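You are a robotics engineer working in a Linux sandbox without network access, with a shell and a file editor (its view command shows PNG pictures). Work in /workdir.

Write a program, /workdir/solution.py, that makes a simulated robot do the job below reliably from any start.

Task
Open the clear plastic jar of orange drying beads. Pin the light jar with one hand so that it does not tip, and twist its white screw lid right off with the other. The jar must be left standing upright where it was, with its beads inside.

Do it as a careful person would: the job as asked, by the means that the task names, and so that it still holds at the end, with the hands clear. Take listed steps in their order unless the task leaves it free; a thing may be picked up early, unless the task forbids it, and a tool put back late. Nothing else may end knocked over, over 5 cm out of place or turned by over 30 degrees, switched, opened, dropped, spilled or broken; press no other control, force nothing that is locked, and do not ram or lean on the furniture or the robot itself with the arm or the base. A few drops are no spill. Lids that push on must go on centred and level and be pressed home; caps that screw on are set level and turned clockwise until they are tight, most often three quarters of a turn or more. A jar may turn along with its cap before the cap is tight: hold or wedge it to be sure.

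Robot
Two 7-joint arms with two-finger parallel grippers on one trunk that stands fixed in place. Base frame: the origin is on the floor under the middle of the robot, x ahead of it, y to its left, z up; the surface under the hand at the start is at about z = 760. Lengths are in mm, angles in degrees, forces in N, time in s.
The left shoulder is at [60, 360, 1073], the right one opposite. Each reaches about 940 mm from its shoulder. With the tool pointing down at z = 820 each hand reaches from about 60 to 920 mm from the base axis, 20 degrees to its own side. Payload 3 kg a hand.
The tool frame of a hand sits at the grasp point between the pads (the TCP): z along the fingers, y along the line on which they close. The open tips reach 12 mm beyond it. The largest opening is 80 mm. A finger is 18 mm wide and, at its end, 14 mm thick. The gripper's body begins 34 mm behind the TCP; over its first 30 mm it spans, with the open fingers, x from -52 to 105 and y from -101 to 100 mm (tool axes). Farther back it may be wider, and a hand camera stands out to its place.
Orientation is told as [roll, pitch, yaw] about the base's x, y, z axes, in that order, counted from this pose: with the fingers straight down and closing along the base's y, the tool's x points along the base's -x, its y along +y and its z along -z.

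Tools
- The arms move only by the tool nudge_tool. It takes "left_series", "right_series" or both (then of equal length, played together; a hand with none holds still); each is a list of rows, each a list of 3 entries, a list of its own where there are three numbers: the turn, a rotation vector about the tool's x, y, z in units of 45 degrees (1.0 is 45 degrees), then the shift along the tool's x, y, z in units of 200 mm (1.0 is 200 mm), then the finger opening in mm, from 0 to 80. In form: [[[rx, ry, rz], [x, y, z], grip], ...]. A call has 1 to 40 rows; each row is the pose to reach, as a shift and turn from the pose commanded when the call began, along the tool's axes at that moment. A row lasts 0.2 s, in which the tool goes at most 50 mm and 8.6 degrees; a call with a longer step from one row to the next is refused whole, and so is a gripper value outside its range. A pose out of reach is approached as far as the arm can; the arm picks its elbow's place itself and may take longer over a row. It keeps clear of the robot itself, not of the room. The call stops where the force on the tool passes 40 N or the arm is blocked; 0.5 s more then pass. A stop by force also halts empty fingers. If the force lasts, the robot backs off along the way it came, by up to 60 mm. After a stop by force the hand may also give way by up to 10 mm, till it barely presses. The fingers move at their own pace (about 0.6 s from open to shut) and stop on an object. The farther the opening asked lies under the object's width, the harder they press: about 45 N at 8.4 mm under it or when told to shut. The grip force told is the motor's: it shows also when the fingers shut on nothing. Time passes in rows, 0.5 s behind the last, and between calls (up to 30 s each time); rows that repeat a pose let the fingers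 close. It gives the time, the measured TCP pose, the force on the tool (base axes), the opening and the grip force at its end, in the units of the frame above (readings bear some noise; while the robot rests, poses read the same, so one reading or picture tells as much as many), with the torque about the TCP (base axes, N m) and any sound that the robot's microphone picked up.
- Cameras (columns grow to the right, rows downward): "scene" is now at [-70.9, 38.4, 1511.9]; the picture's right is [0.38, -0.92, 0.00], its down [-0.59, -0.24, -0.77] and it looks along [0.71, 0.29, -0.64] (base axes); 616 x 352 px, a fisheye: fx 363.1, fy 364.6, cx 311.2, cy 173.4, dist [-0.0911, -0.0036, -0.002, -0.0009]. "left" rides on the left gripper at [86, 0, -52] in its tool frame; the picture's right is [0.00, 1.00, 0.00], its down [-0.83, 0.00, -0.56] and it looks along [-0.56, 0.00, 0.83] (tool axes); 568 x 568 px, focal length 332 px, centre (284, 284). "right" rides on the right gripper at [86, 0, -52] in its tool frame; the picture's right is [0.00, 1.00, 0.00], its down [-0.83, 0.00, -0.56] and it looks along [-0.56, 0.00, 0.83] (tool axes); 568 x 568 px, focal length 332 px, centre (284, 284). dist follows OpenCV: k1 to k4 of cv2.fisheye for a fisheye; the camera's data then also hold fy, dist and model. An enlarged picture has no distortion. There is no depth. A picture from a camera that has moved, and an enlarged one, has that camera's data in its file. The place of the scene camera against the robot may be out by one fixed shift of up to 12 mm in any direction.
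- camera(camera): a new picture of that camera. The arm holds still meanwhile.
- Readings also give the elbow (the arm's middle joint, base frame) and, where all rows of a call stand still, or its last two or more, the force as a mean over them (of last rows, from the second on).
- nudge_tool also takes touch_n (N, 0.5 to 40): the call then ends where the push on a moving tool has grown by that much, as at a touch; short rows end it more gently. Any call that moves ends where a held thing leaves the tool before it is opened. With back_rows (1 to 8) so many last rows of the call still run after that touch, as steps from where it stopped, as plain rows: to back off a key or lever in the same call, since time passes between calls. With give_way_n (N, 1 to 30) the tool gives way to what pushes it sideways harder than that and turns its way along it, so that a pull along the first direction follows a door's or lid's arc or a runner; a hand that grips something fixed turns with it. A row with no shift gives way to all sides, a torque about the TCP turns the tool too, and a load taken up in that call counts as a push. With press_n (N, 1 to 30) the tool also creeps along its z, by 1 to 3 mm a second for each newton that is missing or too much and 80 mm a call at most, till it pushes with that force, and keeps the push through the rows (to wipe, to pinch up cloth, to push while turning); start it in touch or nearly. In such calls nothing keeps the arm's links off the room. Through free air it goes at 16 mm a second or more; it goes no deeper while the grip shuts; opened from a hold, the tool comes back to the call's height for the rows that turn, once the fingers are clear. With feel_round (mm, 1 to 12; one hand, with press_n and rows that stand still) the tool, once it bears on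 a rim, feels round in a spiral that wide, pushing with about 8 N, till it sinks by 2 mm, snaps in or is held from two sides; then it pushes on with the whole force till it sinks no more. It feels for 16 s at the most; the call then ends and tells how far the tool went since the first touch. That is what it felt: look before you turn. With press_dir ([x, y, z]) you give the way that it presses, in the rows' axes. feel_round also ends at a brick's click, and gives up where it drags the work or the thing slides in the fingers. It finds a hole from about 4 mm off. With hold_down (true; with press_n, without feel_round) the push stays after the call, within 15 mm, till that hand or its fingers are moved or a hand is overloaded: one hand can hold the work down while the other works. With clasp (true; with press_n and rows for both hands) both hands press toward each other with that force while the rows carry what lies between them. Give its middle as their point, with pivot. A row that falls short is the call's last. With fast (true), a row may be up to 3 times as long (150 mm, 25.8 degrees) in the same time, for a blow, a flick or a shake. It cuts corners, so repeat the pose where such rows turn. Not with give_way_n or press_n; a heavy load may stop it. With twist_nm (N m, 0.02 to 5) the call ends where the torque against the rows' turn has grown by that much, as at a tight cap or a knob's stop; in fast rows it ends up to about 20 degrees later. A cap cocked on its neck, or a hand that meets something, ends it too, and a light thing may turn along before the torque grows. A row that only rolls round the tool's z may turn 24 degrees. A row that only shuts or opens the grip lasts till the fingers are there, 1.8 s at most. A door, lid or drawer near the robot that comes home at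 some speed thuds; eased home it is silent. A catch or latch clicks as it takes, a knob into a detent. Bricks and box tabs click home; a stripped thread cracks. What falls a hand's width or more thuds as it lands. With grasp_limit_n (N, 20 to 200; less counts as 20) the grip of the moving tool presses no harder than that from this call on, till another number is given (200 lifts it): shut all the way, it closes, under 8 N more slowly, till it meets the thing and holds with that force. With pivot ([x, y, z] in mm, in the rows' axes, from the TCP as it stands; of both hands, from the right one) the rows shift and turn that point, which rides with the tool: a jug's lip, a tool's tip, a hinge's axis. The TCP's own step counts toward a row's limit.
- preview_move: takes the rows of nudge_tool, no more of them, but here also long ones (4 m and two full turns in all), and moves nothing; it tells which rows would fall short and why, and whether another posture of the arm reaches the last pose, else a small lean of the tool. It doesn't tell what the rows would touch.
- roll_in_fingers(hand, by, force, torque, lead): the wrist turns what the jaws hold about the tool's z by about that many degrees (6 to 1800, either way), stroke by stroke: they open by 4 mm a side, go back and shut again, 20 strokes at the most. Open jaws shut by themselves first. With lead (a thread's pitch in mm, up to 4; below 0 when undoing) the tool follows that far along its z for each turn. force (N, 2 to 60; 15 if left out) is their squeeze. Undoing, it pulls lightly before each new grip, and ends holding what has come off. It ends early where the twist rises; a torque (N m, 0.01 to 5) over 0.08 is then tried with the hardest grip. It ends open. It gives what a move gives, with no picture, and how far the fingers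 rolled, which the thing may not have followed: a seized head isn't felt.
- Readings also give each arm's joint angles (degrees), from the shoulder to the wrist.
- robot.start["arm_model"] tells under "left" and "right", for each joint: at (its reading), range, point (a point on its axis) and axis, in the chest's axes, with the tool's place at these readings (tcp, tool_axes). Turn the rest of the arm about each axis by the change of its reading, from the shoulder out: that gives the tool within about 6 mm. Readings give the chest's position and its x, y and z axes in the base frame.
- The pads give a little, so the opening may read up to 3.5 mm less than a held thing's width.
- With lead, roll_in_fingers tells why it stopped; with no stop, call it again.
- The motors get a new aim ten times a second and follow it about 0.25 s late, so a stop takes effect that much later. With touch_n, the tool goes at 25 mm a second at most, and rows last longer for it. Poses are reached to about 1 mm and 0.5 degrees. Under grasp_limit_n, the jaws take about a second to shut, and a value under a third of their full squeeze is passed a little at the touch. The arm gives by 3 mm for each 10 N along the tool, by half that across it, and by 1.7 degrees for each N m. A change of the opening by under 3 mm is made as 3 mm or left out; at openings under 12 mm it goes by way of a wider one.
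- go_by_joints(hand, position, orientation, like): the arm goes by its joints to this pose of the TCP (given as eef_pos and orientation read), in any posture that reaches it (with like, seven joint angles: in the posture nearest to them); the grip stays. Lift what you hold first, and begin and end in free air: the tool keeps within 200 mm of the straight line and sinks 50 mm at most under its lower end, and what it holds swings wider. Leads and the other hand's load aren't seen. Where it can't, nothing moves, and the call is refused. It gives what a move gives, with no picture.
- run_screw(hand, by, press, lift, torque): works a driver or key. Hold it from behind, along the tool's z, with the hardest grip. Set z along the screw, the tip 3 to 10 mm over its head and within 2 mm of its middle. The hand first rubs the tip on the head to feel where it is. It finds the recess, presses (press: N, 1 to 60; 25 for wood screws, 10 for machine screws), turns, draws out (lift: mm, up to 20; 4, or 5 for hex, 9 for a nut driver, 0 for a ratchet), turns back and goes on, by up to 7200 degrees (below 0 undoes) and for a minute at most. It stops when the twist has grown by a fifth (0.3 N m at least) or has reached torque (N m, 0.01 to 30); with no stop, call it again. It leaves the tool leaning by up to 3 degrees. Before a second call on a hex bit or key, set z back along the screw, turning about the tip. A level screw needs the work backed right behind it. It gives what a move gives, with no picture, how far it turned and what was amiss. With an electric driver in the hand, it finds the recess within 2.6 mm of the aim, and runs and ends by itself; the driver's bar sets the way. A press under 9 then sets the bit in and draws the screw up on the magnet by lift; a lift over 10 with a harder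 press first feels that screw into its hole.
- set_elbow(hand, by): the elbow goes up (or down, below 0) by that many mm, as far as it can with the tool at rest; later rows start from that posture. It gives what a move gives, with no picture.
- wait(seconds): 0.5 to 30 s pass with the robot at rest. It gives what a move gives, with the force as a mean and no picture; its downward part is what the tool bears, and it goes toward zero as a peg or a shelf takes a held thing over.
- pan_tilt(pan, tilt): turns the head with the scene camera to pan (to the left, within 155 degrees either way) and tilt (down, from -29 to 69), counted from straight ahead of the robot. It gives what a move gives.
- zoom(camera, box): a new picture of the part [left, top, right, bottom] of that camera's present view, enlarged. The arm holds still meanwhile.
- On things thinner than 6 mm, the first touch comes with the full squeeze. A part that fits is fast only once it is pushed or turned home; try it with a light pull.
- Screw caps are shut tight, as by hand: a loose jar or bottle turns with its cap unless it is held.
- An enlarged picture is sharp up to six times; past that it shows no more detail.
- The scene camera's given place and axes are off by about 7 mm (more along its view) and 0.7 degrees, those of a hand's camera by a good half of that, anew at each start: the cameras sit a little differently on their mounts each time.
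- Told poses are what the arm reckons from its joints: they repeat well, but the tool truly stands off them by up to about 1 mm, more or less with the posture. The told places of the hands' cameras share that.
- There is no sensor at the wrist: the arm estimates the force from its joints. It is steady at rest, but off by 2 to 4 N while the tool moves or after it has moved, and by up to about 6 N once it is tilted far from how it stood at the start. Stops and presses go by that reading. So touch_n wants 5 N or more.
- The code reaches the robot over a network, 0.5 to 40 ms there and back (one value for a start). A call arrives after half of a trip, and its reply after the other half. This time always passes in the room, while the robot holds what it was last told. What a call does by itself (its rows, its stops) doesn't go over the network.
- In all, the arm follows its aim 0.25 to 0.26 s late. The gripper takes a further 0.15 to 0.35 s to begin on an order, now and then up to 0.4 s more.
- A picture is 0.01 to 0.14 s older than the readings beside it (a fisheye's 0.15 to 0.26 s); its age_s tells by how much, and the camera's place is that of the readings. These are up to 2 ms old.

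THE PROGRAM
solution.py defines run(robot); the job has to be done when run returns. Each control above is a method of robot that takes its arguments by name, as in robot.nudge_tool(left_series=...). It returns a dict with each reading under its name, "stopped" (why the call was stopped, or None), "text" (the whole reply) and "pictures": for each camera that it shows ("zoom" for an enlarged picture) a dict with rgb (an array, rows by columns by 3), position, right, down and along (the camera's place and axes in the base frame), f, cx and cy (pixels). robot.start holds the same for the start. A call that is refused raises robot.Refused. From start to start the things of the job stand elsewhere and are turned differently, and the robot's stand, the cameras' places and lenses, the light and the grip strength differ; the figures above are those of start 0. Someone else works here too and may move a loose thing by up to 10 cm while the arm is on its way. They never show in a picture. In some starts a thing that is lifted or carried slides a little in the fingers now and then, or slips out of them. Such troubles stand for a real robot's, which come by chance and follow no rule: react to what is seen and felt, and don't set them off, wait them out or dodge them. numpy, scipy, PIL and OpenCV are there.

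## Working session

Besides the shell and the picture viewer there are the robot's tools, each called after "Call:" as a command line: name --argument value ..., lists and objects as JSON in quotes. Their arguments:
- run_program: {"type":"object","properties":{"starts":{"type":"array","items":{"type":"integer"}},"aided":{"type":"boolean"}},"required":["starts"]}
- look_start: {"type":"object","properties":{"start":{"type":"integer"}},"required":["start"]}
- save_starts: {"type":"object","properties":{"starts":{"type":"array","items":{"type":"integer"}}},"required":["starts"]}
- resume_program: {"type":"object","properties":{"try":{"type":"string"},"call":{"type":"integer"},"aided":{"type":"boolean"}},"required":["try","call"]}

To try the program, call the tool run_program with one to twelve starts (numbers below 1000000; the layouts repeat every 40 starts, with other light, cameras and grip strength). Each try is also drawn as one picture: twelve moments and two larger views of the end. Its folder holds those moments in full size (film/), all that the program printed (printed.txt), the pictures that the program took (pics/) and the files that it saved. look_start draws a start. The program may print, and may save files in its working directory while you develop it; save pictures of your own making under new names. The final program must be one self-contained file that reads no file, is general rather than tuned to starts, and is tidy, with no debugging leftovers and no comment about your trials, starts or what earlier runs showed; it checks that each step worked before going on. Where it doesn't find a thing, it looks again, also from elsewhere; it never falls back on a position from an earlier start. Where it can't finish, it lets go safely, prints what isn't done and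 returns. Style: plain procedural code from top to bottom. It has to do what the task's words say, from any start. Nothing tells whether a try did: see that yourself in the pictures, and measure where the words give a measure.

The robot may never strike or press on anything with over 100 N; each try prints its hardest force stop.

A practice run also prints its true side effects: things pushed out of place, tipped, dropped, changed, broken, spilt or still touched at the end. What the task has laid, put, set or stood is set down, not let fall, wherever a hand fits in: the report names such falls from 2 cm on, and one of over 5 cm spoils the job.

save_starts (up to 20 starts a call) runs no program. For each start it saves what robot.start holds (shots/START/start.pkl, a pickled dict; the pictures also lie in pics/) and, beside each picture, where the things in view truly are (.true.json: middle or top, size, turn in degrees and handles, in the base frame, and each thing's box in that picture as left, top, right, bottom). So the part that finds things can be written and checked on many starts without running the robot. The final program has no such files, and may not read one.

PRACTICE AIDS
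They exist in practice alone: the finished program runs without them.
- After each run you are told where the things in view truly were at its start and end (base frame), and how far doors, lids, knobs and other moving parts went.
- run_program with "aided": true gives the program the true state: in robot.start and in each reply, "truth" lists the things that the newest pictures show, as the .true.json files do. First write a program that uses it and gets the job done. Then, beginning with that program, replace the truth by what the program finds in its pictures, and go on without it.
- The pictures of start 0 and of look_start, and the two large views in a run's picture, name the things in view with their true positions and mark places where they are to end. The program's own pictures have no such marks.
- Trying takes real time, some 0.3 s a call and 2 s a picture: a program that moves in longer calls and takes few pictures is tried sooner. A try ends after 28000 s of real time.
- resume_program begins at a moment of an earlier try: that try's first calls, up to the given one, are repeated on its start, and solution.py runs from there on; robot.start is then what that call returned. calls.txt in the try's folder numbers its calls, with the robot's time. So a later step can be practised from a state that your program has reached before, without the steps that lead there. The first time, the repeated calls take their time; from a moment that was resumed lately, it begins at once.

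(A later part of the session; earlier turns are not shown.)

View /tmp/m0.png

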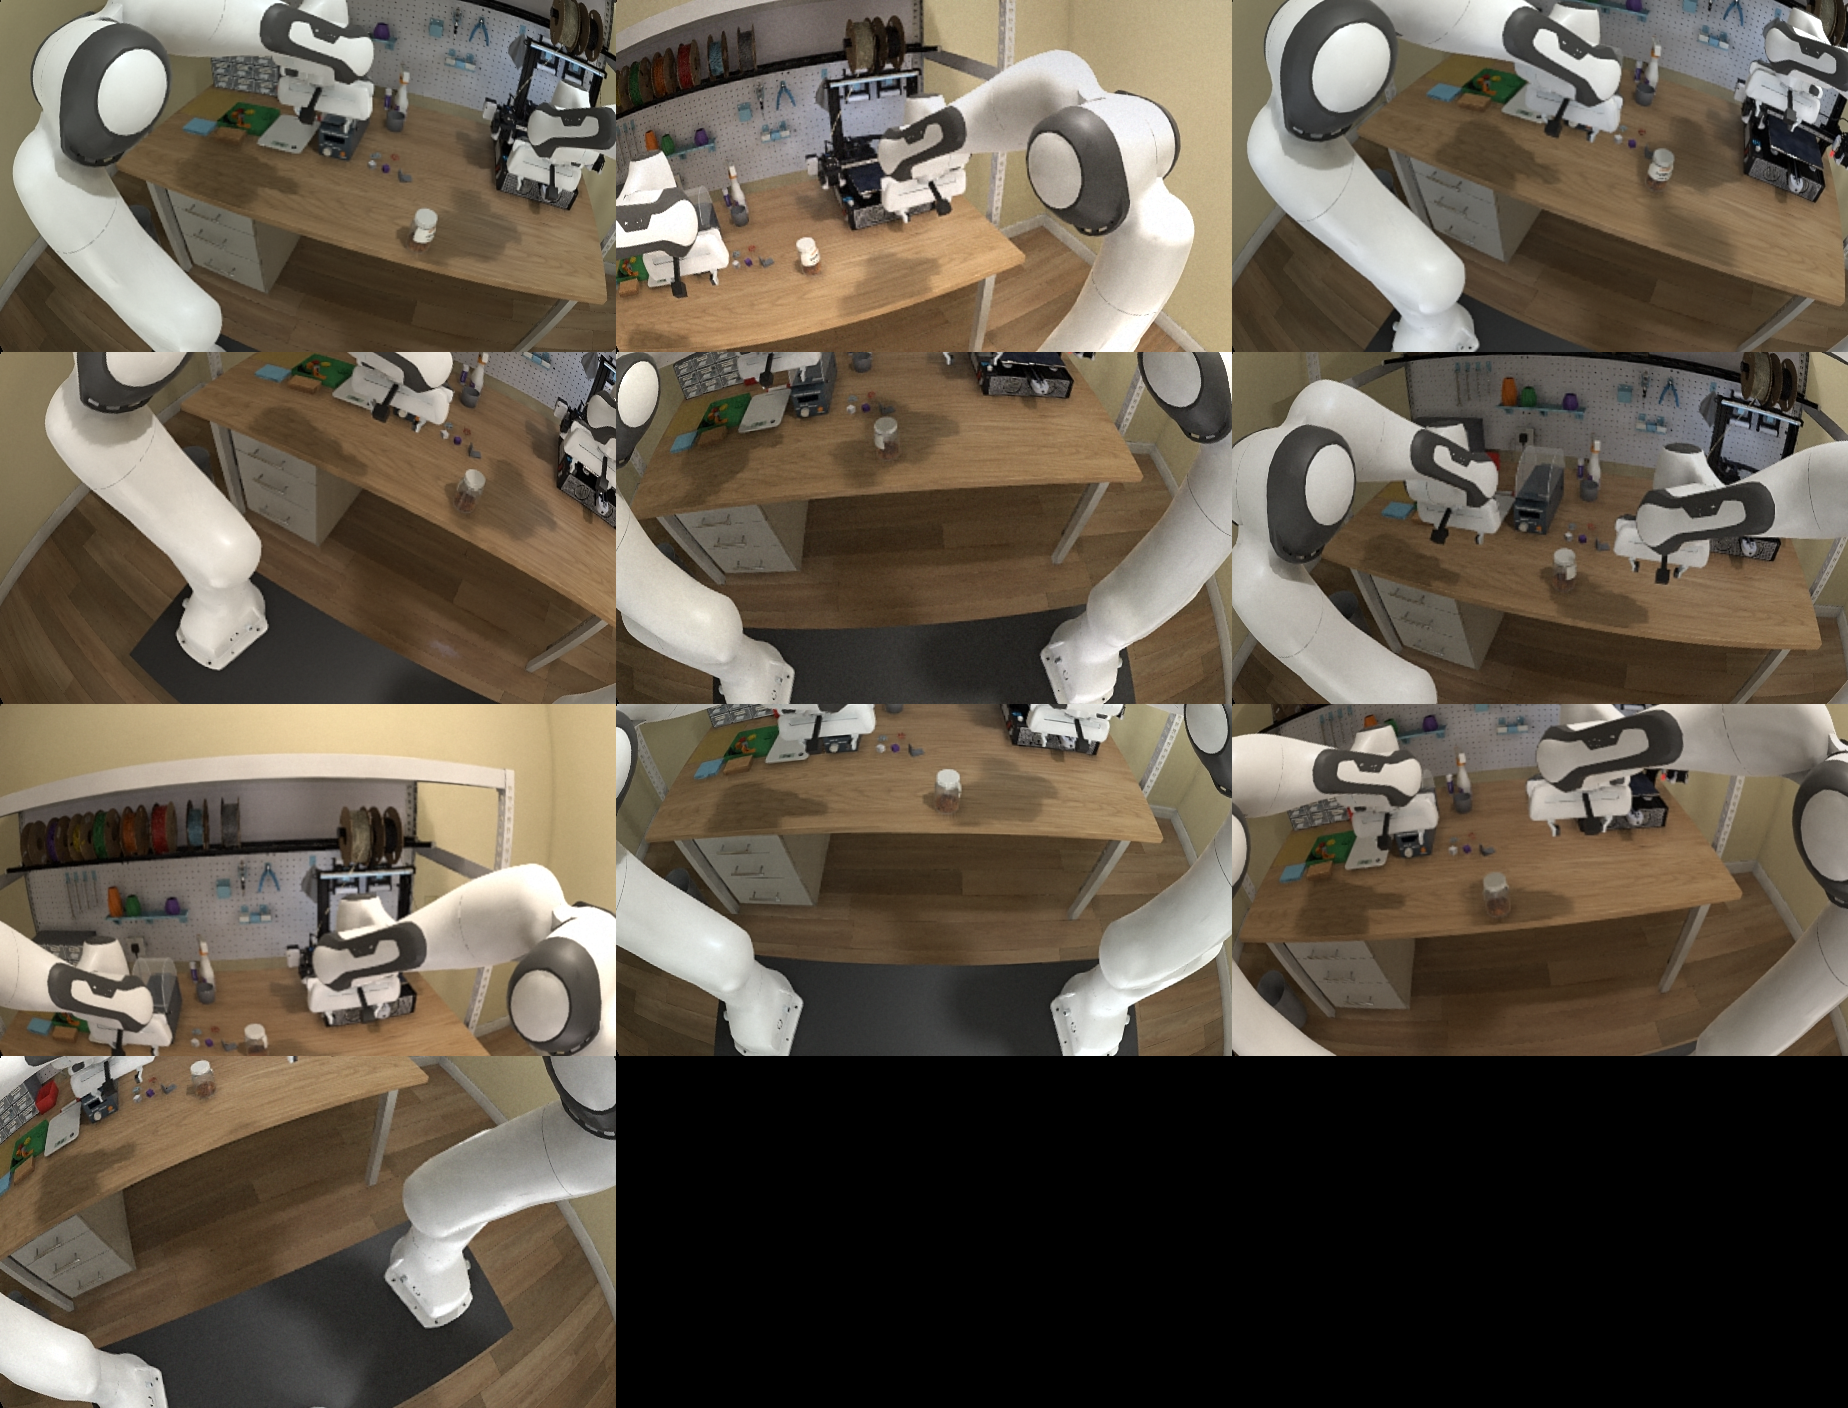

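View /tmp/m1.png

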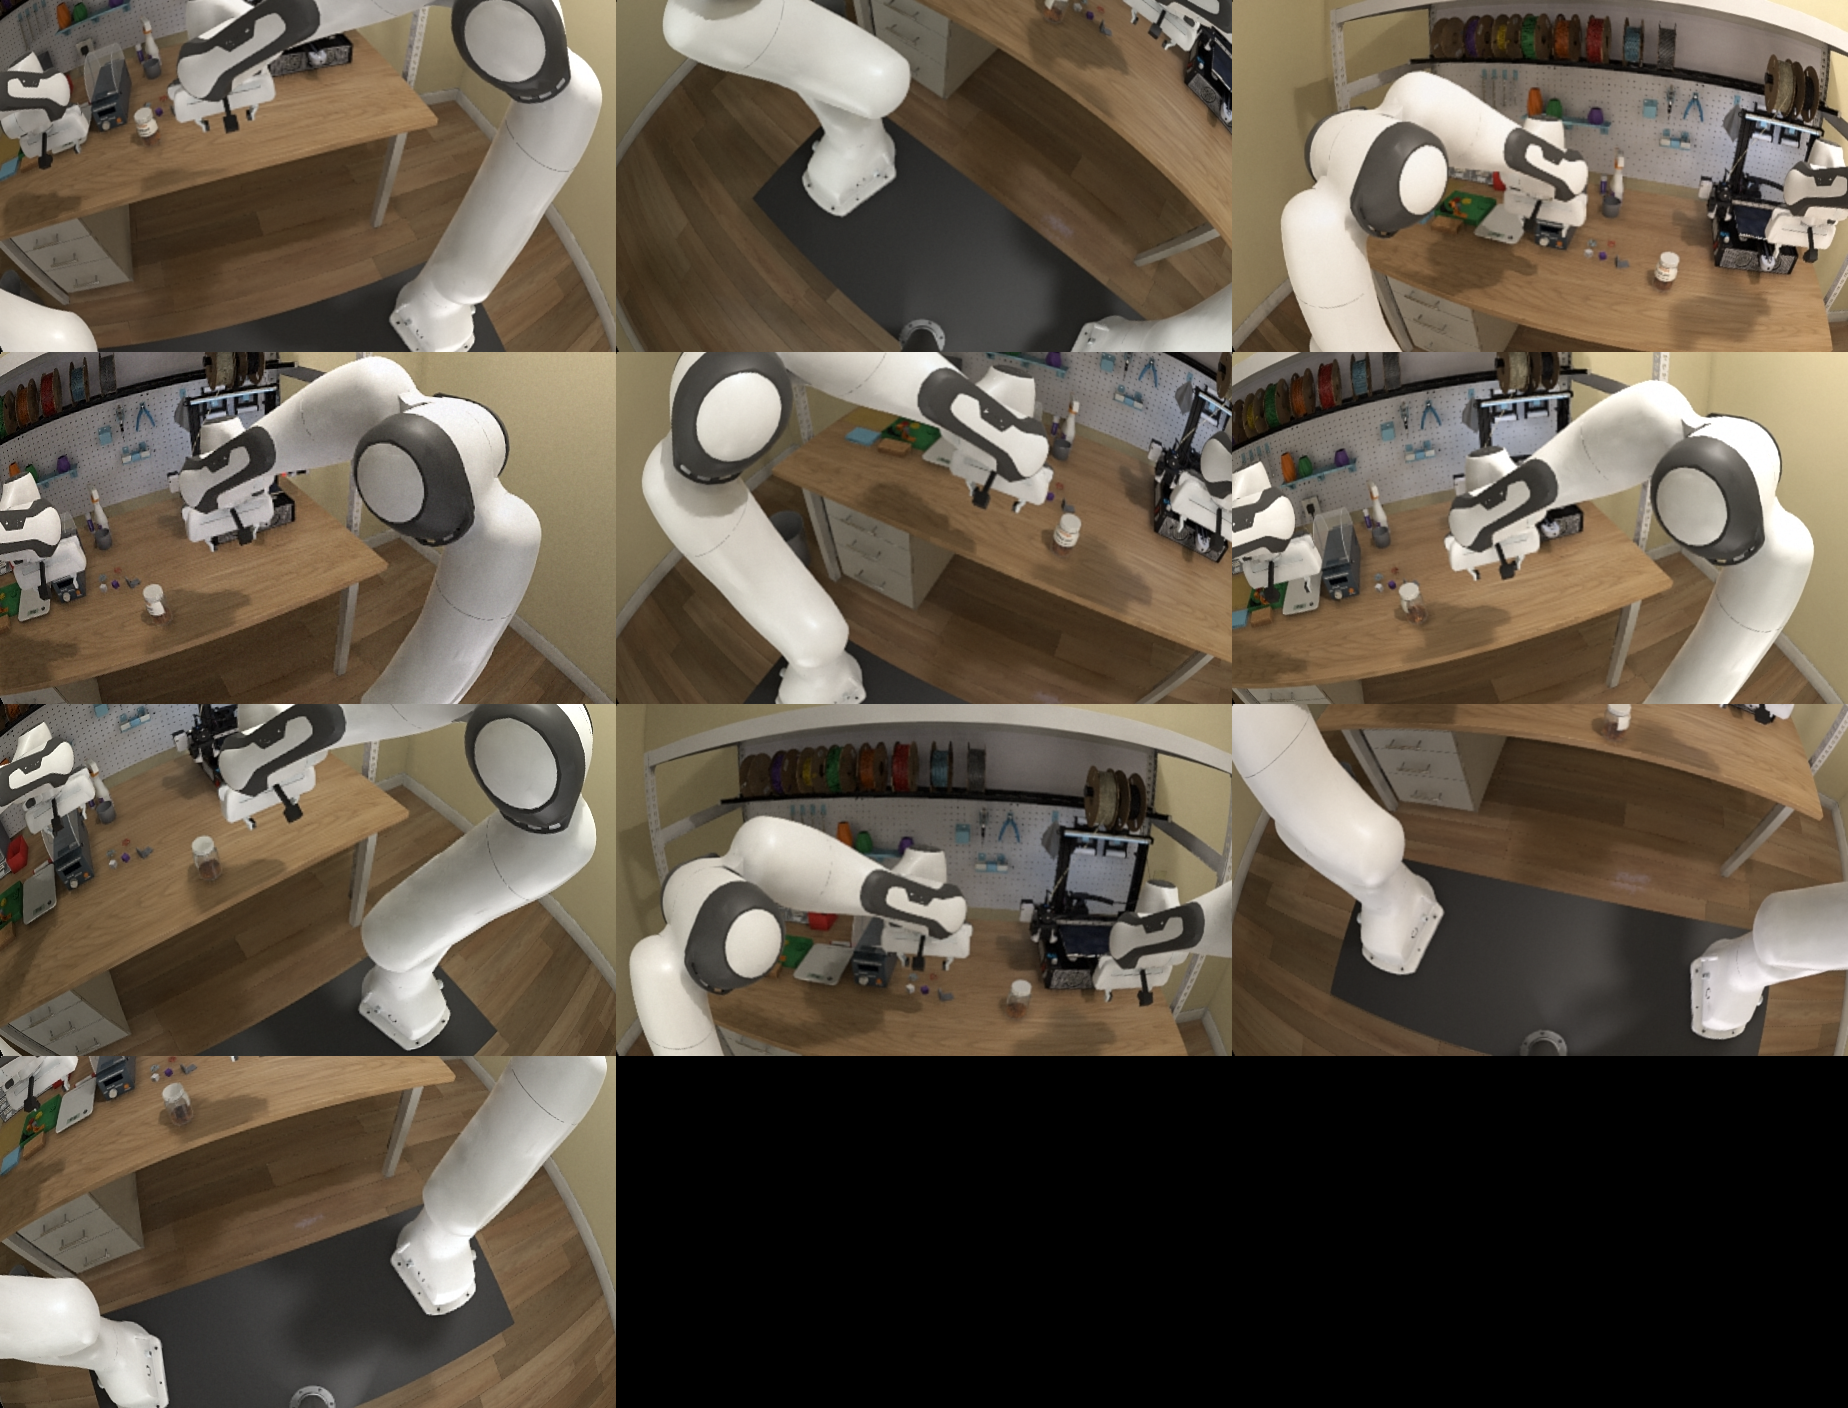

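```bash
cd /workdir; cat > /tmp/summ2.py <<'E'
import pickle, json, numpy as np, cv2
names=set()
for s in range(40):
    T={}
    for c in ['scene','left','right']:
        for t in json.load(open(f'shots/{s}/pics/000_{c}.true.json'))['things']:
            T[t['name']]=t
    names|=set(T)
    j=np.array(T['desiccant jar']['centre'])
    out=[]
    ax=None
    for n in ['dryer start key','left hot end fan','dryer dial']:
        if n in T: ax=np.array(T[n]['axis']); 
    yaw=np.degrees(np.arctan2(ax[1],ax[0])) if ax is not None else None
    for n in ['test cube','dryer dial','light bar switch']:
        if n in T: out.append((n,(np.array(T[n]['centre'])-j)[:2].tolist()))
    print(s,j[:2],yaw and round(yaw,1),out)
print(names)
E
python3 /tmp/summ2.py
python3 - <<'E'
import pickle, json, numpy as np, cv2
tiles=[]
for s in range(40):
    d=pickle.load(open(f'/workdir/shots/{s}/start.pkl','rb'))
    for c in ['left','right']:
        for t in json.load(open(f'/workdir/shots/{s}/pics/000_{c}.true.json'))['things']:
            if t['name']=='desiccant jar' and 'box' in t:
                b=t['box']
                if b[0]>10 and b[2]<558:
                    cx,cy=(b[0]+b[2])//2,(b[1]+b[3])//2
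                    im=np.pad(d['pictures'][c]['rgb'],((100,100),(100,100),(0,0)))
                    tiles.append(cv2.resize(im[cy+20:cy+180,cx+20:cx+180],(320,320),interpolation=cv2.INTER_CUBIC))
print(len(tiles))
tiles=tiles[:20]
while len(tiles)%5: tiles.append(tiles[0]*0)
m=np.vstack([np.hstack(tiles[i:i+5]) for i in range(0,len(tiles),5)])
cv2.imwrite('/tmp/j.png',m[...,::-1])
E
```

```text
0 [585.   2.] 0.0 [('test cube', [275.0, 206.0]), ('dryer dial', [262.0, 357.0]), ('light bar switch', [357.0, -234.0])]
1 [810. -58.] 0.0 []
2 [680.  49.] 0.0 [('test cube', [130.0, 159.0]), ('dryer dial', [117.0, 310.0]), ('light bar switch', [212.0, -281.0])]
3 [616.  15.] 0.0 [('dryer dial', [231.0, 294.0]), ('light bar switch', [326.0, -297.0])]
4 [651.  38.] 0.0 [('test cube', [209.0, 72.0]), ('dryer dial', [196.0, 271.0])]
5 [654. 177.] 0.0 [('dryer dial', [193.0, 182.0])]
6 [800.   3.] 0.0 [('test cube', [60.0, 157.0]), ('dryer dial', [47.0, 356.0]), ('light bar switch', [142.0, -235.0])]
7 [603. -49.] 0.0 [('test cube', [257.0, 159.0]), ('dryer dial', [244.0, 358.0]), ('light bar switch', [339.0, -233.0])]
8 [635.  16.] 0.0 [('test cube', [275.0, 94.0]), ('dryer dial', [262.0, 293.0])]
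9 [801. -71.] 0.0 [('test cube', [109.0, 229.0]), ('dryer dial', [96.0, 380.0])]
10 [787. 188.] 0.0 [('dryer dial', [110.0, 171.0])]
11 [749. 252.] 0.0 [('test cube', [111.0, -44.0])]
12 [780. -52.] 0.0 [('test cube', [80.0, 212.0]), ('dryer dial', [67.0, 411.0])]
13 [698. -22.] 0.0 [('test cube', [212.0, 132.0]), ('dryer dial', [199.0, 331.0])]
14 [665.  21.] 0.0 [('test cube', [195.0, 137.0]), ('dryer dial', [182.0, 288.0])]
15 [700.  43.] None []
16 [ 597. -162.] 0.0 [('test cube', [213.0, 222.0]), ('dryer dial', [200.0, 421.0])]
17 [ 741. -130.] 0.0 [('test cube', [69.0, 338.0]), ('dryer dial', [56.0, 489.0])]
18 [629. -18.] 0.0 [('test cube', [281.0, 128.0]), ('dryer dial', [268.0, 327.0])]
19 [634.  88.] 0.0 [('dryer dial', [213.0, 221.0])]
20 [712.  52.] 0.0 [('dryer dial', [185.0, 207.0])]
21 [697. 185.] 0.0 [('test cube', [113.0, -27.0]), ('light bar switch', [195.0, -467.0])]
22 [578.  21.] 0.0 [('test cube', [232.0, 89.0]), ('dryer dial', [219.0, 288.0]), ('light bar switch', [314.0, -303.0])]
23 [618. -15.] 0.0 [('test cube', [192.0, 173.0]), ('dryer dial', [179.0, 324.0]), ('light bar switch', [274.0, -267.0])]
24 [ 744. -176.] None []
25 [ 772. -196.] None []
26 [770.  59.] None []
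27 [ 659. -127.] 0.0 []
28 [709. -20.] 0.0 [('test cube', [151.0, 180.0]), ('dryer dial', [138.0, 379.0])]
29 [631.  28.] 0.0 [('test cube', [179.0, 130.0]), ('dryer dial', [166.0, 281.0]), ('light bar switch', [261.0, -310.0])]
30 [ 752. -101.] 0.0 [('test cube', [108.0, 161.0]), ('dryer dial', [95.0, 360.0])]
31 [545.  85.] 0.0 [('test cube', [265.0, 75.0]), ('dryer dial', [252.0, 274.0])]
32 [689. 119.] None [('test cube', [121.0, -9.0])]
33 [696.  44.] 0.0 [('test cube', [164.0, 16.0]), ('dryer dial', [151.0, 215.0])]
34 [818. 152.] 0.0 [('dryer dial', [79.0, 157.0])]
35 [661. 117.] 0.0 []
36 [ 768. -182.] 0.0 [('test cube', [92.0, 340.0]), ('dryer dial', [79.0, 491.0])]
37 [661.  35.] 0.0 [('dryer dial', [136.0, 274.0])]
38 [632. -94.] 0.0 [('test cube', [228.0, 204.0]), ('dryer dial', [215.0, 403.0])]
39 [ 578. -100.] None [('light bar switch', [314.0, -182.0])]
{'failed print', 'printer power switch', 'front left levelling wheel', 'light bar switch', 'printer gantry', 'menu knob', 'print bed', 'dryer start key', 'build sheet', 'desiccant jar', 'left head cable', 'white feed tension screw', 'white filament', 'dryer lid', 'filament dryer', 'white feed release lever', 'test cube', 'printed bracket', 'printer start button', 'left print head', 'left hot end fan', 'spool scale tare button', 'dryer dial', 'front right levelling wheel', 'lid'}
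43
```

View /tmp/j.png

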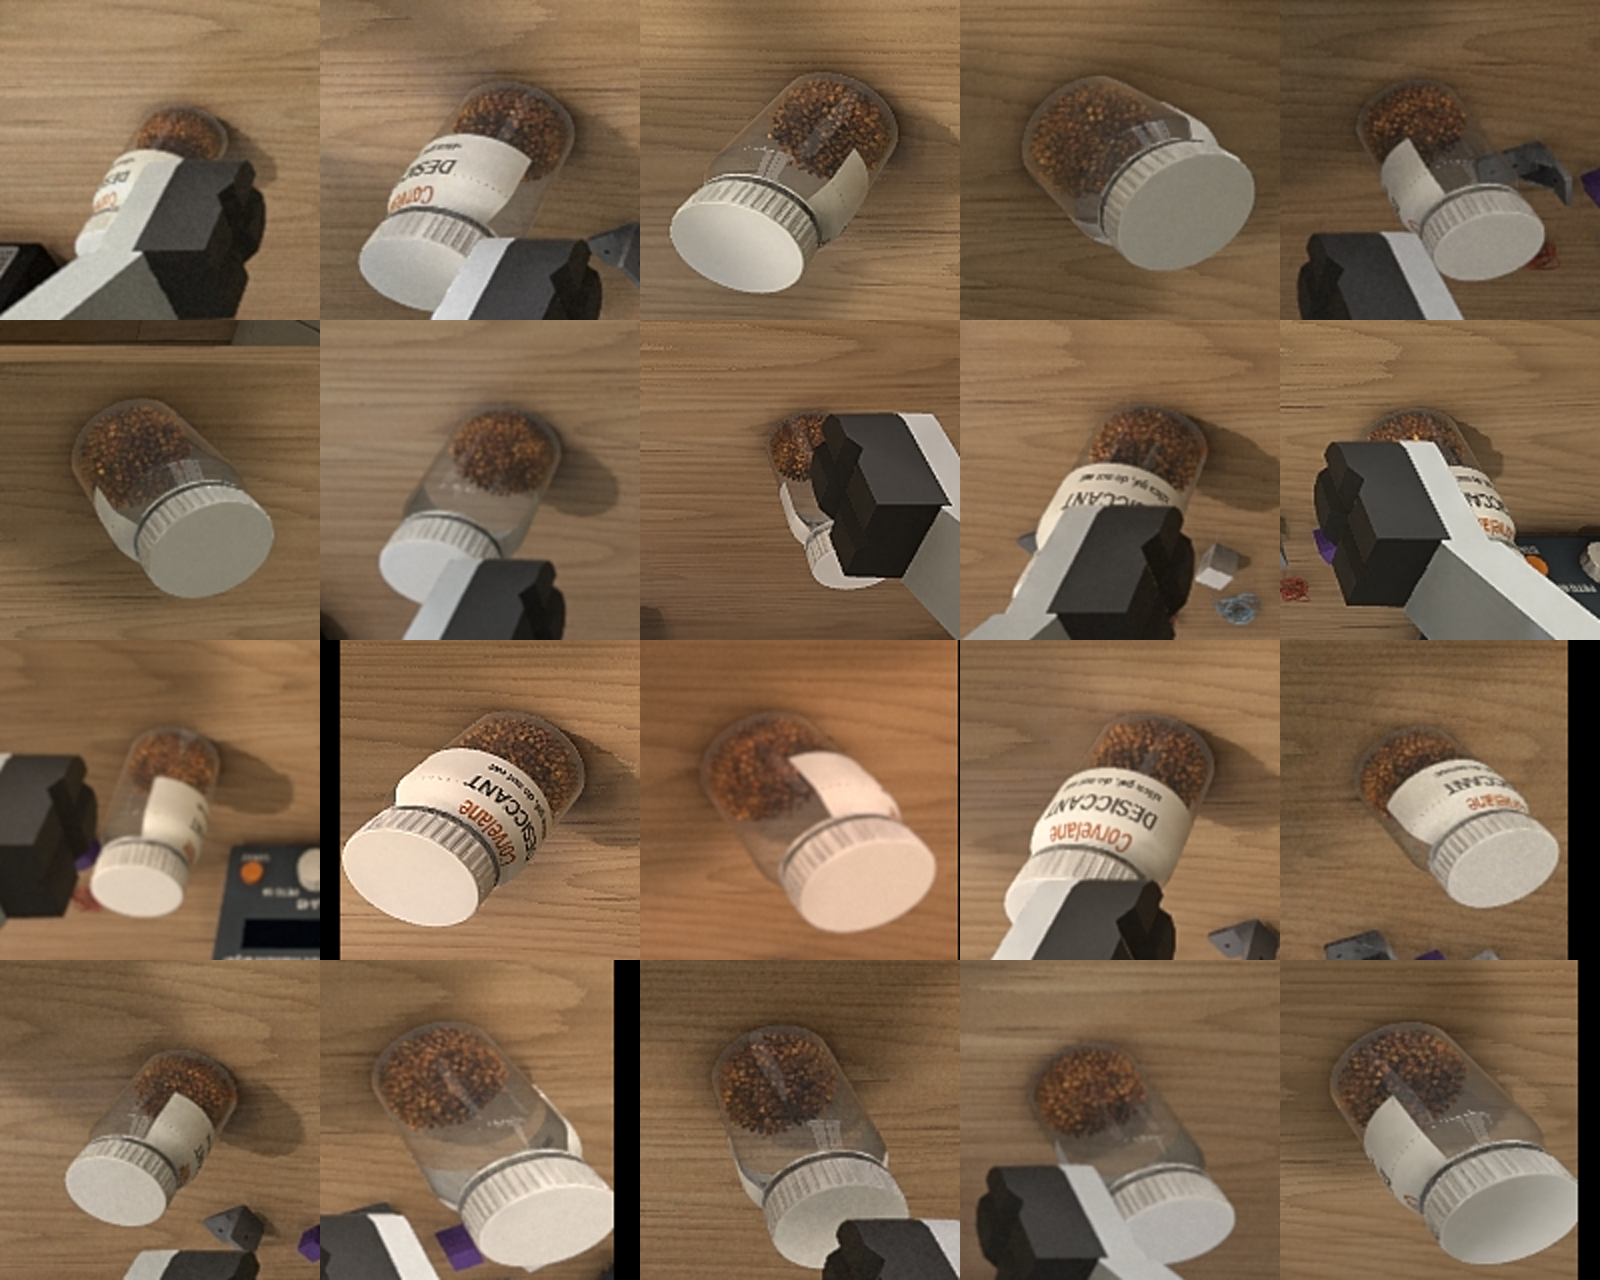

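```bash
mkdir -p /workdir/dev; cd /workdir; cat > dev/common.py <<'E'
import numpy as np, cv2
from scipy.spatial.transform import Rotation as Rot
DOWN = np.diag([-1.0, 1.0, -1.0])
def rot(rpy): return Rot.from_euler("xyz", rpy, degrees=True).as_matrix() @ DOWN
def rpy(R): return Rot.from_matrix(R @ DOWN).as_euler("xyz", degrees=True)
def pose(st, h): return np.array(st[h+"_eef_pos"], float), rot(st[h+"_orientation"])
def rows_to(st, h, p, R, grip, step=40, ang=8, n=None):
    p0, R0 = pose(st, h)
    d = R0.T @ (np.array(p, float) - p0); w = Rot.from_matrix(R0.T @ R).as_rotvec(degrees=True)
    if n is None: n = int(max(1, np.ceil(np.linalg.norm(d)/step), np.ceil(np.linalg.norm(w)/ang)))
    return [[(w*k/n/45).tolist(), (d*k/n/200).tolist(), grip] for k in range(1, n+1)]
def move(robot, st, h, p, R, grip=80, step=40, ang=8, **kw):
    st = robot.nudge_tool(**{h+"_series": rows_to(st, h, p, R, grip, step, ang)}, **kw)
    print(h, np.round(p), "->", st[h+"_eef_pos"], st[h+"_orientation"], st[h+"_joint angles"], st[h+"_ft_force"], st["stopped"], list(st.get("pictures", {})))
    return st
E
cat dev/common.py > solution.py; cat >> solution.py <<'E'
def run(robot):
    st = robot.start
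    r = robot.pan_tilt(pan=0, tilt=42); print(r["text"]); print(list(r.keys()))
    r = robot.camera(camera="scene"); print(r["text"]); print(list(r.keys()))
    # right hand looks toward +y at the left hand
    st = move(robot, st, "left", [560, 150, 1000], rot([0,0,0]))
    print(st["text"])
    st = move(robot, st, "right", [560, -170, 1040], rot([0, 56, -90]))
    robot.camera(camera="right")
    robot.zoom(camera="right", box=[134,134,434,434])
    st = move(robot, st, "left", [560, 150, 1000], rot([0,0,-90]))
    robot.camera(camera="right")
    st = move(robot, st, "left", [560, 150, 1000], rot([0,0,90]))
    robot.camera(camera="right")
    r = robot.preview_move(left_series=rows_to(st,"left",[585,100,810],rot([0,80,90]),80)); print(r["text"]); print(r.keys())
E
```

```text
(no output)
```

Call:
run_program --starts '[0]'

```text
start 0: the program ran to its end; ended at 15 s after 11 calls; force stops 0; side effects: none; picture: runs/004_start0/film.png
truly, at the start (base frame, mm): desiccant jar middle [585.0, 2.0, 814.0], turned -20.0 degrees; lid middle [585.0, 2.0, 864.0], turned -20.0 degrees; left hot end fan middle [926.0, -200.0, 970.0], turned to 0.0 degrees (shut 0.0, open 360.0); printer start button middle [929.0, -250.0, 869.0], slid to -0.0 (shut 0.0, open 2.0); menu knob middle [929.0, -250.0, 865.0], turned to 0.0 degrees (shut 0.0, open 280.0); front left levelling wheel middle [940.0, -313.0, 875.0], turned to 0.0 degrees (shut -1080.0, open 1080.0); left print head middle [970.0, -200.0, 980.0], slid to 0.0 (shut 0.0, open 290.0); light bar switch middle [942.0, -232.0, 803.0], turned to 13.0 degrees (shut -13.0, open 13.0); white filament middle [963.0, -283.0, 1228.0]; left head cable middle [1021.0, -249.0, 1041.0]; dryer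 start key middle [852.0, 307.0, 793.0], slid to -0.0 (shut 0.0, open 2.0); dryer dial middle [847.0, 359.0, 793.0], turned to 0.0 degrees (shut 0.0, open 120.0); test cube middle [860.0, 208.0, 770.0], turned -39.0 degrees
truly, at the end (base frame, mm): desiccant jar middle [585.0, 2.0, 814.0], turned -20.0 degrees; lid middle [585.0, 2.0, 864.0], turned -20.0 degrees; printed bracket middle [845.0, 90.0, 778.0], turned -66.0 degrees; test cube middle [860.0, 160.0, 770.0], turned -56.0 degrees; test cube middle [860.0, 208.0, 770.0], turned -39.0 degrees; dryer start key middle [852.0, 307.0, 793.0], slid to -0.0 (shut 0.0, open 2.0); dryer dial middle [847.0, 359.0, 793.0], turned to 0.0 degrees (shut 0.0, open 120.0); left print head middle [970.0, -200.0, 980.0], slid to 0.0 (shut 0.0, open 290.0); failed print middle [925.0, 210.0, 767.0], turned -90.0 degrees; failed print middle [940.0, 145.0, 767.0], turned -90.0 degrees
truly, parts that move: left hot end fan turns from 0 (shut) to 360 (open) degrees: 0 at the start, 0 to 0 on the way, 0 at the end; printer start button slides from 0 (shut) to 2 (open) mm: -0 at the start, -0 to -0 on the way, -0 at the end; menu knob turns from 0 (shut) to 280 (open) degrees: 0 at the start, 0 to 0 on the way, 0 at the end; front left levelling wheel turns from -1080 (shut) to 1080 (open) degrees: 0 at the start, 0 to 0 on the way, 0 at the end; left print head slides from 0 (shut) to 290 (open) mm: 0 at the start, 0 to 0 on the way, 0 at the end; light bar switch turns from -13 (shut) to 13 (open) degrees: 13 at the start, 13 to 13 on the way, 13 at the end; dryer start key slides from 0 (shut) to 2 (open) mm: -0 at the start, -0 to -0 on the way, -0 at the end; dryer dial turns from 0 (shut) to 120 (open) degrees: 0 at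 the start, 0 to 0 on the way, 0 at the end
.7, 0.8, 63.0, 9.5]
left_elbow: [98.0, 349.0, 1397.0]
right_eef_pos: [610.4, -253.7, 1018.4]
right_orientation: [0.0, 0.0, 0.1]
right_ft_force: [-0.1, 0.0, 0.0]
right_ft_torque: [0.01, 0.01, -0.02]
right_grip_width: 80.0
right_finger_force: 0.0
right_joint angles: [6.3, 5.4, 4.8, 119.9, -0.6, 54.8, 11.3]
right_elbow: [169.9, -340.9, 1380.1]
chest position: [-0.1, -0.1, 1073.1]
chest axes: [[1.0, 0.0, 0.0], [0.0, 1.0, 0.0], [0.0, 0.0, 1.0]]
head pan, tilt: [0.0, 42.1]
['stopped', 'text', 'time', 'left_eef_pos', 'left_orientation', 'left_ft_force', 'left_ft_torque', 'left_grip_width', 'left_finger_force', 'left_joint angles', 'left_elbow', 'right_eef_pos', 'right_orientation', 'right_ft_force', 'right_ft_torque', 'right_grip_width', 'right_finger_force', 'right_joint angles', 'right_elbow', 'chest position', 'chest axes', 'head pan, tilt', 'pictures']
taken
['stopped', 'text', 'taken', 'pictures']
left [ 560  150 1000] -> [560.0, 149.7, 1000.1] [0.1, 0.0, 0.0] [11.0, 4.0, 12.0, 124.8, -1.2, 51.4, 23.7] [0.3, -0.1, 1.7] None []
time: 2.7
left_eef_pos: [560.0, 149.7, 1000.1]
left_orientation: [0.1, 0.0, 0.0]
left_ft_force: [0.3, -0.1, 1.7]
left_ft_torque: [0.05, -0.22, -0.14]
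left_grip_width: 80.0
left_finger_force: 0.1
left_joint angles: [11.0, 4.0, 12.0, 124.8, -1.2, 51.4, 23.7]
left_elbow: [157.2, 324.0, 1382.9]
right_eef_pos: [610.1, -253.6, 1018.6]
right_orientation: [0.0, 0.0, 0.1]
right_ft_force: [-0.3, 0.3, -0.9]
right_ft_torque: [-0.13, -0.14, -0.03]
right_grip_width: 80.0
right_finger_force: 0.0
right_joint angles: [6.3, 5.4, 4.8, 119.9, -0.6, 54.7, 11.3]
right_elbow: [169.9, -340.9, 1380.1]
left joints allow a turn about the tool's z of: [230.0, -90.0]
chest position: [-0.3, 0.1, 1073.1]
chest axes: [[1.0, 0.0, 0.0002], [0.0, 1.0, -0.0001], [-0.0002, 0.0001, 1.0]]
head pan, tilt: [0.0, 42.1]
right [ 560 -170 1040] -> [560.9, -169.8, 1039.0] [-0.6, 56.1, -90.7] [2.1, 0.9, 4.1, 130.5, 66.4, 64.1, 56.4] [-2.0, -0.2, 0.6] None []
left [ 560  150 1000] -> [560.0, 150.1, 1000.3] [-0.1, 0.1, -90.2] [8.2, 4.0, 14.8, 124.8, -1.3, 51.5, -66.4] [0.4, -0.9, 0.4] None []
left [ 560  150 1000] -> [559.1, 148.9, 999.9] [-0.2, 0.1, 90.3] [-56.5, 55.3, 93.8, 120.6, -57.9, 75.7, -208.4] [0.0, 0.5, 0.7] None []
left hand would fall short: row 5, 6, 7, 8, 9, 10 (row 5: joint 2, 7 at its end (1 is at the shoulder); short by 20.0 mm and 8.0 degrees; another posture of the arm reaches the last pose)
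dict_keys(['stopped', 'text', 'left hand would fall short', 'pictures'])
```

```bash
cd /workdir; ls runs/004_start0 runs/004_start0/pics; cat runs/004_start0/calls.txt | cut -c1-200; python3 - <<'E'
import cv2,glob,numpy as np
fs=sorted(glob.glob('/workdir/runs/004_start0/pics/*.png'))
fs=[f for f in fs if not f.split('/')[-1].startswith('000') and 'scene' not in f]
ims=[cv2.resize(cv2.imread(f),(800,800),interpolation=cv2.INTER_CUBIC) for f in fs]
print(fs)
cv2.imwrite('/tmp/a.png',np.vstack([np.hstack(ims[:2]),np.hstack(ims[2:4])]))
E
```

```text
runs/004_start0:
calls.txt
film
film.png
pics
printed.txt
solution.py

runs/004_start0/pics:
000_left.json
000_left.png
000_right.json
000_right.png
000_scene.json
000_scene.png
002_scene.json
002_scene.png
005_right.json
005_right.png
006_zoom.json
006_zoom.png
009_right.json
009_right.png
012_right.json
012_right.png
1 1.3 s pan_tilt
2 1.3 s camera
3 2.7 s nudge_tool
4 5.8 s nudge_tool
5 5.8 s camera
6 5.8 s zoom
7 8.8 s nudge_tool
8 8.8 s camera
9 15.0 s nudge_tool
10 15.0 s camera
11 15.1 s preview_move
['/workdir/runs/004_start0/pics/005_right.png', '/workdir/runs/004_start0/pics/006_zoom.png', '/workdir/runs/004_start0/pics/009_right.png', '/workdir/runs/004_start0/pics/012_right.png']
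```

View /tmp/a.png

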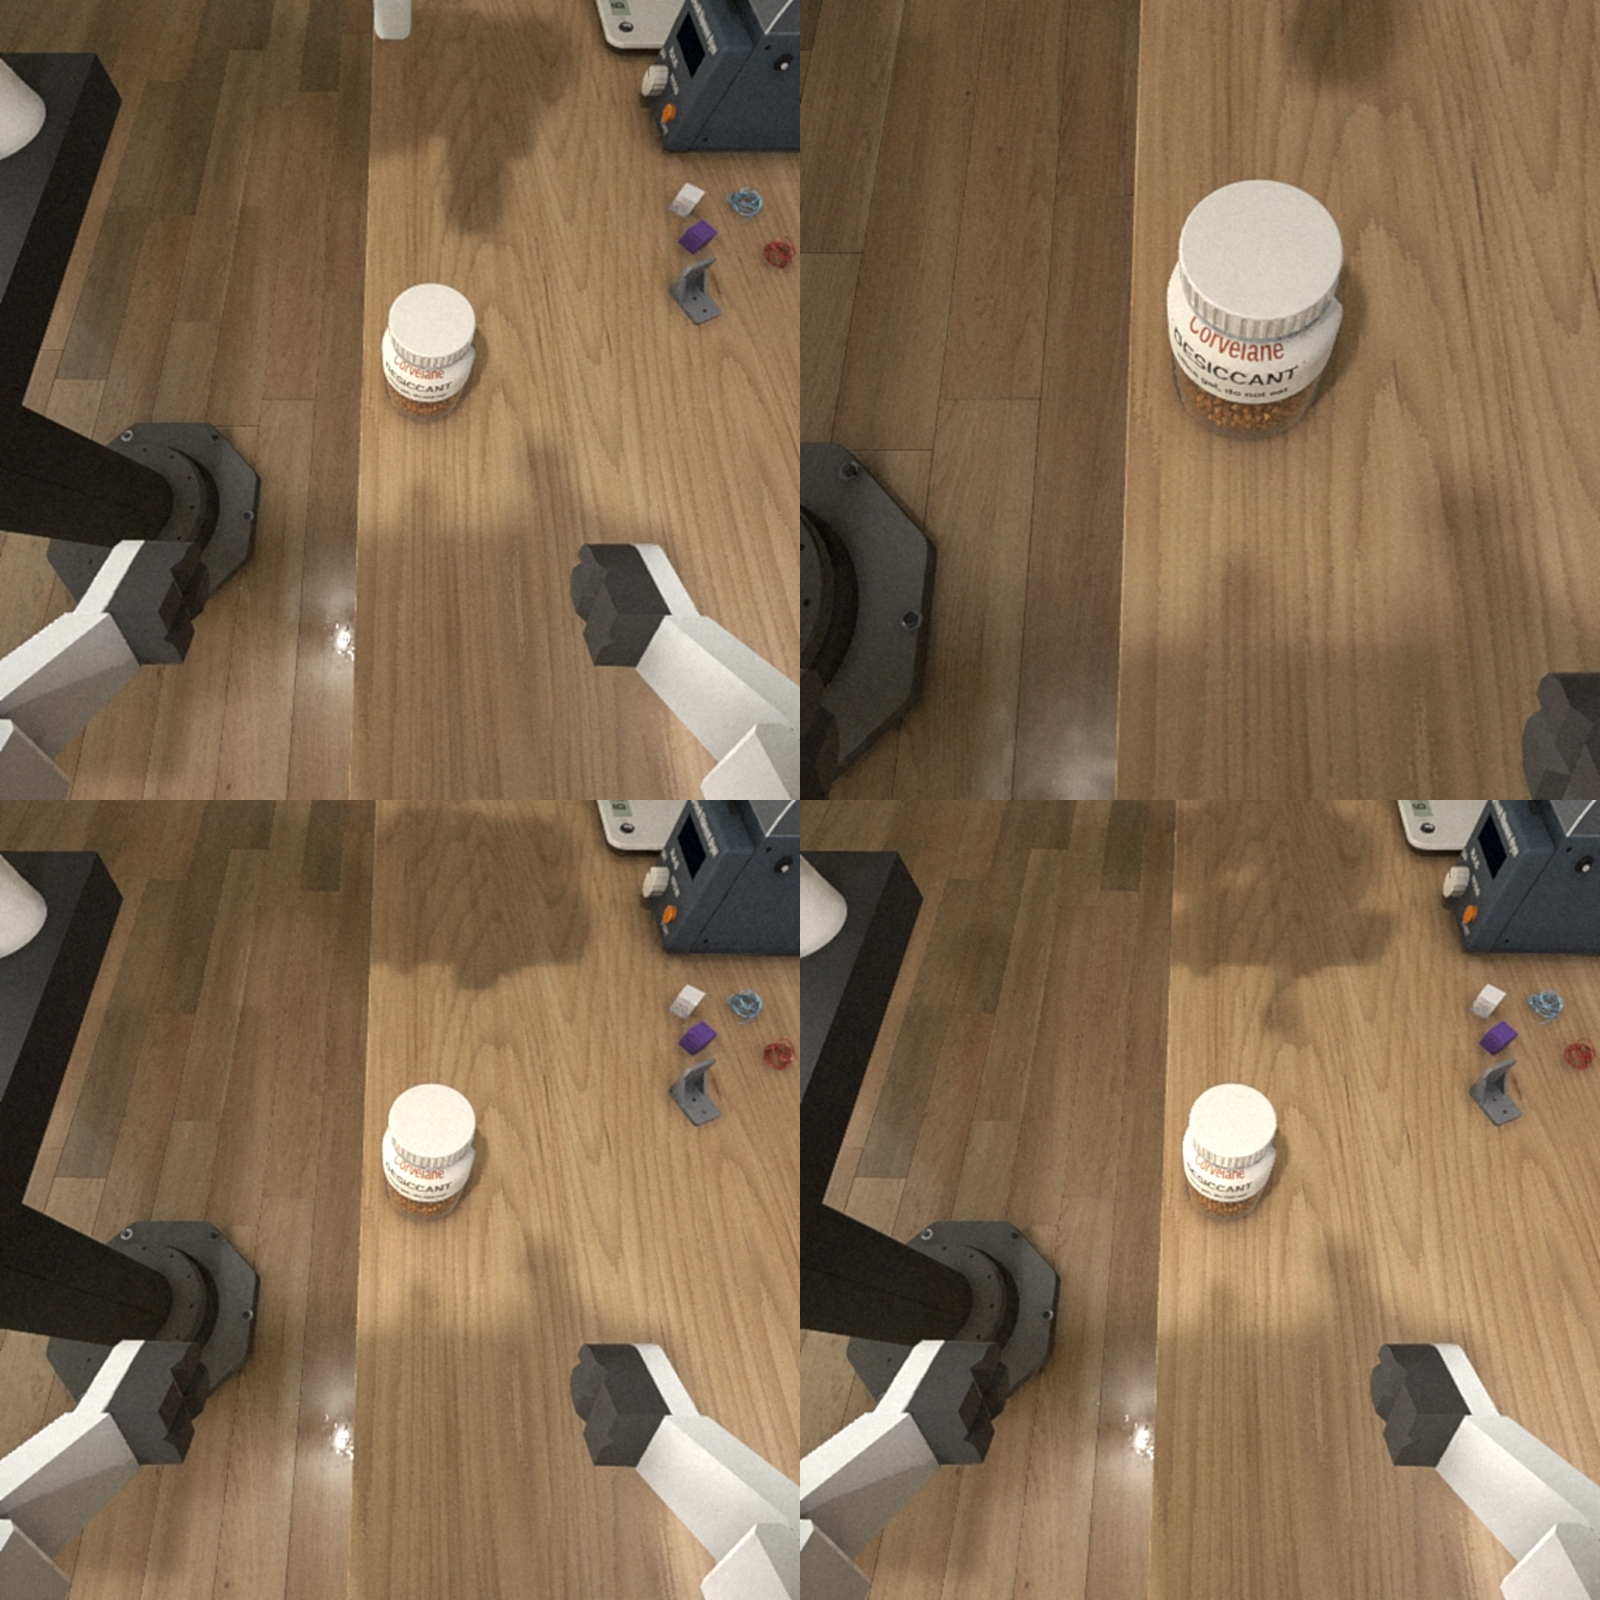

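```bash
cd /workdir; cat dev/common.py > solution.py; cat >> solution.py <<'E'
def run(robot):
    st = robot.start
    st = move(robot, st, "left", [600, 200, 1000], rot([0,0,0]))
    st = move(robot, st, "right", [600, -120, 930], rot([0, 115, -90]))
    robot.camera(camera="right")
    r=robot.zoom(camera="right", box=[164,120,404,360]); print({k:v for k,v in r["pictures"]["zoom"].items() if k!="rgb"})
    st = move(robot, st, "left", [600, 200, 1000], rot([0,0,-90]))
    robot.camera(camera="right")
    robot.zoom(camera="right", box=[164,120,404,360])
    st = move(robot, st, "left", [600, 200, 1000], rot([0,0,90]))
    robot.zoom(camera="right", box=[164,120,404,360])
    r = robot.pan_tilt(pan=0, tilt=40)
    r=robot.zoom(camera="scene", box=[208,76,408,276]); print({k:(v if k!="rgb" else v.shape) for k,v in r["pictures"]["zoom"].items()})
    r=robot.zoom(camera="scene", box=[108,26,508,326]); print({k:(v if k!="rgb" else v.shape) for k,v in r["pictures"]["zoom"].items()})
E
```

```text
(no output)
```

Call:
run_program --starts '[0]'

```text
start 0: the program ran to its end; ended at 15 s after 12 calls; force stops 0; side effects: none; picture: runs/005_start0/film.png
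truly, at the start (base frame, mm): desiccant jar middle [585.0, 2.0, 814.0], turned -20.0 degrees; lid middle [585.0, 2.0, 864.0], turned -20.0 degrees; left hot end fan middle [926.0, -200.0, 970.0], turned to 0.0 degrees (shut 0.0, open 360.0); printer start button middle [929.0, -250.0, 869.0], slid to -0.0 (shut 0.0, open 2.0); menu knob middle [929.0, -250.0, 865.0], turned to 0.0 degrees (shut 0.0, open 280.0); front left levelling wheel middle [940.0, -313.0, 875.0], turned to 0.0 degrees (shut -1080.0, open 1080.0); left print head middle [970.0, -200.0, 980.0], slid to 0.0 (shut 0.0, open 290.0); light bar switch middle [942.0, -232.0, 803.0], turned to 13.0 degrees (shut -13.0, open 13.0); white filament middle [963.0, -283.0, 1228.0]; left head cable middle [1021.0, -249.0, 1041.0]; dryer start key middle [852.0, 307.0, 793.0], slid to -0.0 (shut 0.0, open 2.0); dryer dial middle [847.0, 359.0, 793.0], turned to 0.0 degrees (shut 0.0, open 120.0); test cube middle [860.0, 208.0, 770.0], turned -39.0 degrees
truly, at the end (base frame, mm): desiccant jar middle [585.0, 2.0, 814.0], turned -20.0 degrees; lid middle [585.0, 2.0, 864.0], turned -20.0 degrees; left hot end fan middle [926.0, -200.0, 970.0], turned to 0.0 degrees (shut 0.0, open 360.0); dryer start key middle [852.0, 307.0, 793.0], slid to -0.0 (shut 0.0, open 2.0); test cube middle [860.0, 208.0, 770.0], turned -39.0 degrees; printed bracket middle [845.0, 90.0, 778.0], turned -66.0 degrees; test cube middle [860.0, 160.0, 770.0], turned -56.0 degrees; menu knob middle [929.0, -250.0, 865.0], turned to 0.0 degrees (shut 0.0, open 280.0); dryer dial middle [847.0, 359.0, 793.0], turned to 0.0 degrees (shut 0.0, open 120.0); light bar switch middle [942.0, -232.0, 803.0], turned to 13.0 degrees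 (shut -13.0, open 13.0); left print head middle [970.0, -200.0, 980.0], slid to 0.0 (shut 0.0, open 290.0); white feed tension screw middle [975.0, -169.0, 1036.0], turned to 0.0 degrees (shut -1440.0, open 1080.0); white feed release lever middle [975.0, -182.0, 1034.0], turned to -0.0 degrees (shut 0.0, open 18.0); front left levelling wheel middle [940.0, -313.0, 875.0], turned to 0.0 degrees (shut -1080.0, open 1080.0); failed print middle [925.0, 210.0, 767.0], turned -90.0 degrees; failed print middle [940.0, 145.0, 767.0], turned -90.0 degrees
truly, parts that move: left hot end fan turns from 0 (shut) to 360 (open) degrees: 0 at the start, 0 to 0 on the way, 0 at the end; printer start button slides from 0 (shut) to 2 (open) mm: -0 at the start, -0 to -0 on the way, -0 at the end; menu knob turns from 0 (shut) to 280 (open) degrees: 0 at the start, 0 to 0 on the way, 0 at the end; front left levelling wheel turns from -1080 (shut) to 1080 (open) degrees: 0 at the start, 0 to 0 on the way, 0 at the end; left print head slides from 0 (shut) to 290 (open) mm: 0 at the start, 0 to 0 on the way, 0 at the end; light bar switch turns from -13 (shut) to 13 (open) degrees: 13 at the start, 13 to 13 on the way, 13 at the end; dryer start key slides from 0 (shut) to 2 (open) mm: -0 at the start, -0 to -0 on the way, -0 at the end; dryer dial turns from 0 (shut) to 120 (open) degrees: 0 at the start, 0 to 0 on the way, 0 at the end
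left [ 600  200 1000] -> [599.7, 200.2, 1000.8] [0.1, 0.0, -0.1] [8.2, 7.1, 8.5, 120.5, -1.4, 52.5, 17.5] [-0.5, -0.4, 1.1] None []
right [ 600 -120  930] -> [600.3, -119.8, 930.0] [-179.6, 64.7, 90.5] [-15.9, 47.4, 19.5, 112.1, 92.1, 101.2, 23.4] [-3.8, 0.0, 3.0] None []
{'position': array([ 599.2, -203.2,  986.2]), 'right': array([ 1.    ,  0.0013, -0.0029]), 'down': array([-0.0026, -0.1561, -0.9878]), 'along': array([-0.0017,  0.9878, -0.1561]), 'f': 786.1, 'cx': 284.0, 'cy': 388.1, 'age_s': 0.029}
left [ 600  200 1000] -> [599.9, 200.1, 1000.1] [-0.1, 0.1, -89.9] [3.2, 7.3, 13.6, 120.5, -2.2, 52.5, -71.8] [-0.4, -0.1, -0.2] None []
left [ 600  200 1000] -> [600.1, 200.0, 1000.1] [-0.2, 0.0, 90.2] [13.4, 7.0, 3.2, 120.8, -0.6, 52.0, 107.1] [-0.8, -0.8, 0.2] None []
{'position': array([ -63.6,   -0. , 1511.3]), 'right': array([-5.e-04, -1.e+00,  0.e+00]), 'down': array([-6.430e-01,  3.000e-04, -7.659e-01]), 'along': array([ 7.659e-01, -4.000e-04, -6.430e-01]), 'f': 1043.0, 'cx': 318.5, 'cy': 299.2, 'age_s': 0.193, 'rgb': (616, 616, 3)}
{'position': array([ -63.6,   -0. , 1511.3]), 'right': array([-6.e-04, -1.e+00,  0.e+00]), 'down': array([-6.430e-01,  4.000e-04, -7.659e-01]), 'along': array([ 7.659e-01, -4.000e-04, -6.430e-01]), 'f': 434.0, 'cx': 314.7, 'cy': 302.9, 'age_s': 0.189, 'rgb': (616, 616, 3)}
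```

```bash
cd /workdir; cat > dev/mont.py <<'E'
import cv2,sys,numpy as np
out,cols,size=sys.argv[1],int(sys.argv[2]),int(sys.argv[3])
ims=[]
for f in sys.argv[4:]:
    im=cv2.imread(f); s=size/max(im.shape[:2]); im=cv2.resize(im,None,fx=s,fy=s,interpolation=cv2.INTER_AREA if s<1 else cv2.INTER_CUBIC)
    c=np.zeros((size,size,3),np.uint8); c[:im.shape[0],:im.shape[1]]=im[:size,:size]
    cv2.putText(c,'/'.join(f.split('/')[-3::2]),(4,14),0,0.45,(0,255,255),1); ims.append(c)
while len(ims)%cols: ims.append(ims[0]*0)
cv2.imwrite(out,np.vstack([np.hstack(ims[i:i+cols]) for i in range(0,len(ims),cols)]))
E
python3 dev/mont.py /tmp/a.png 3 568 $(ls runs/005_start0/pics/*zoom.png) $(ls runs/005_start0/pics/*right.png | tail -1)
```

```text
(no output)
```

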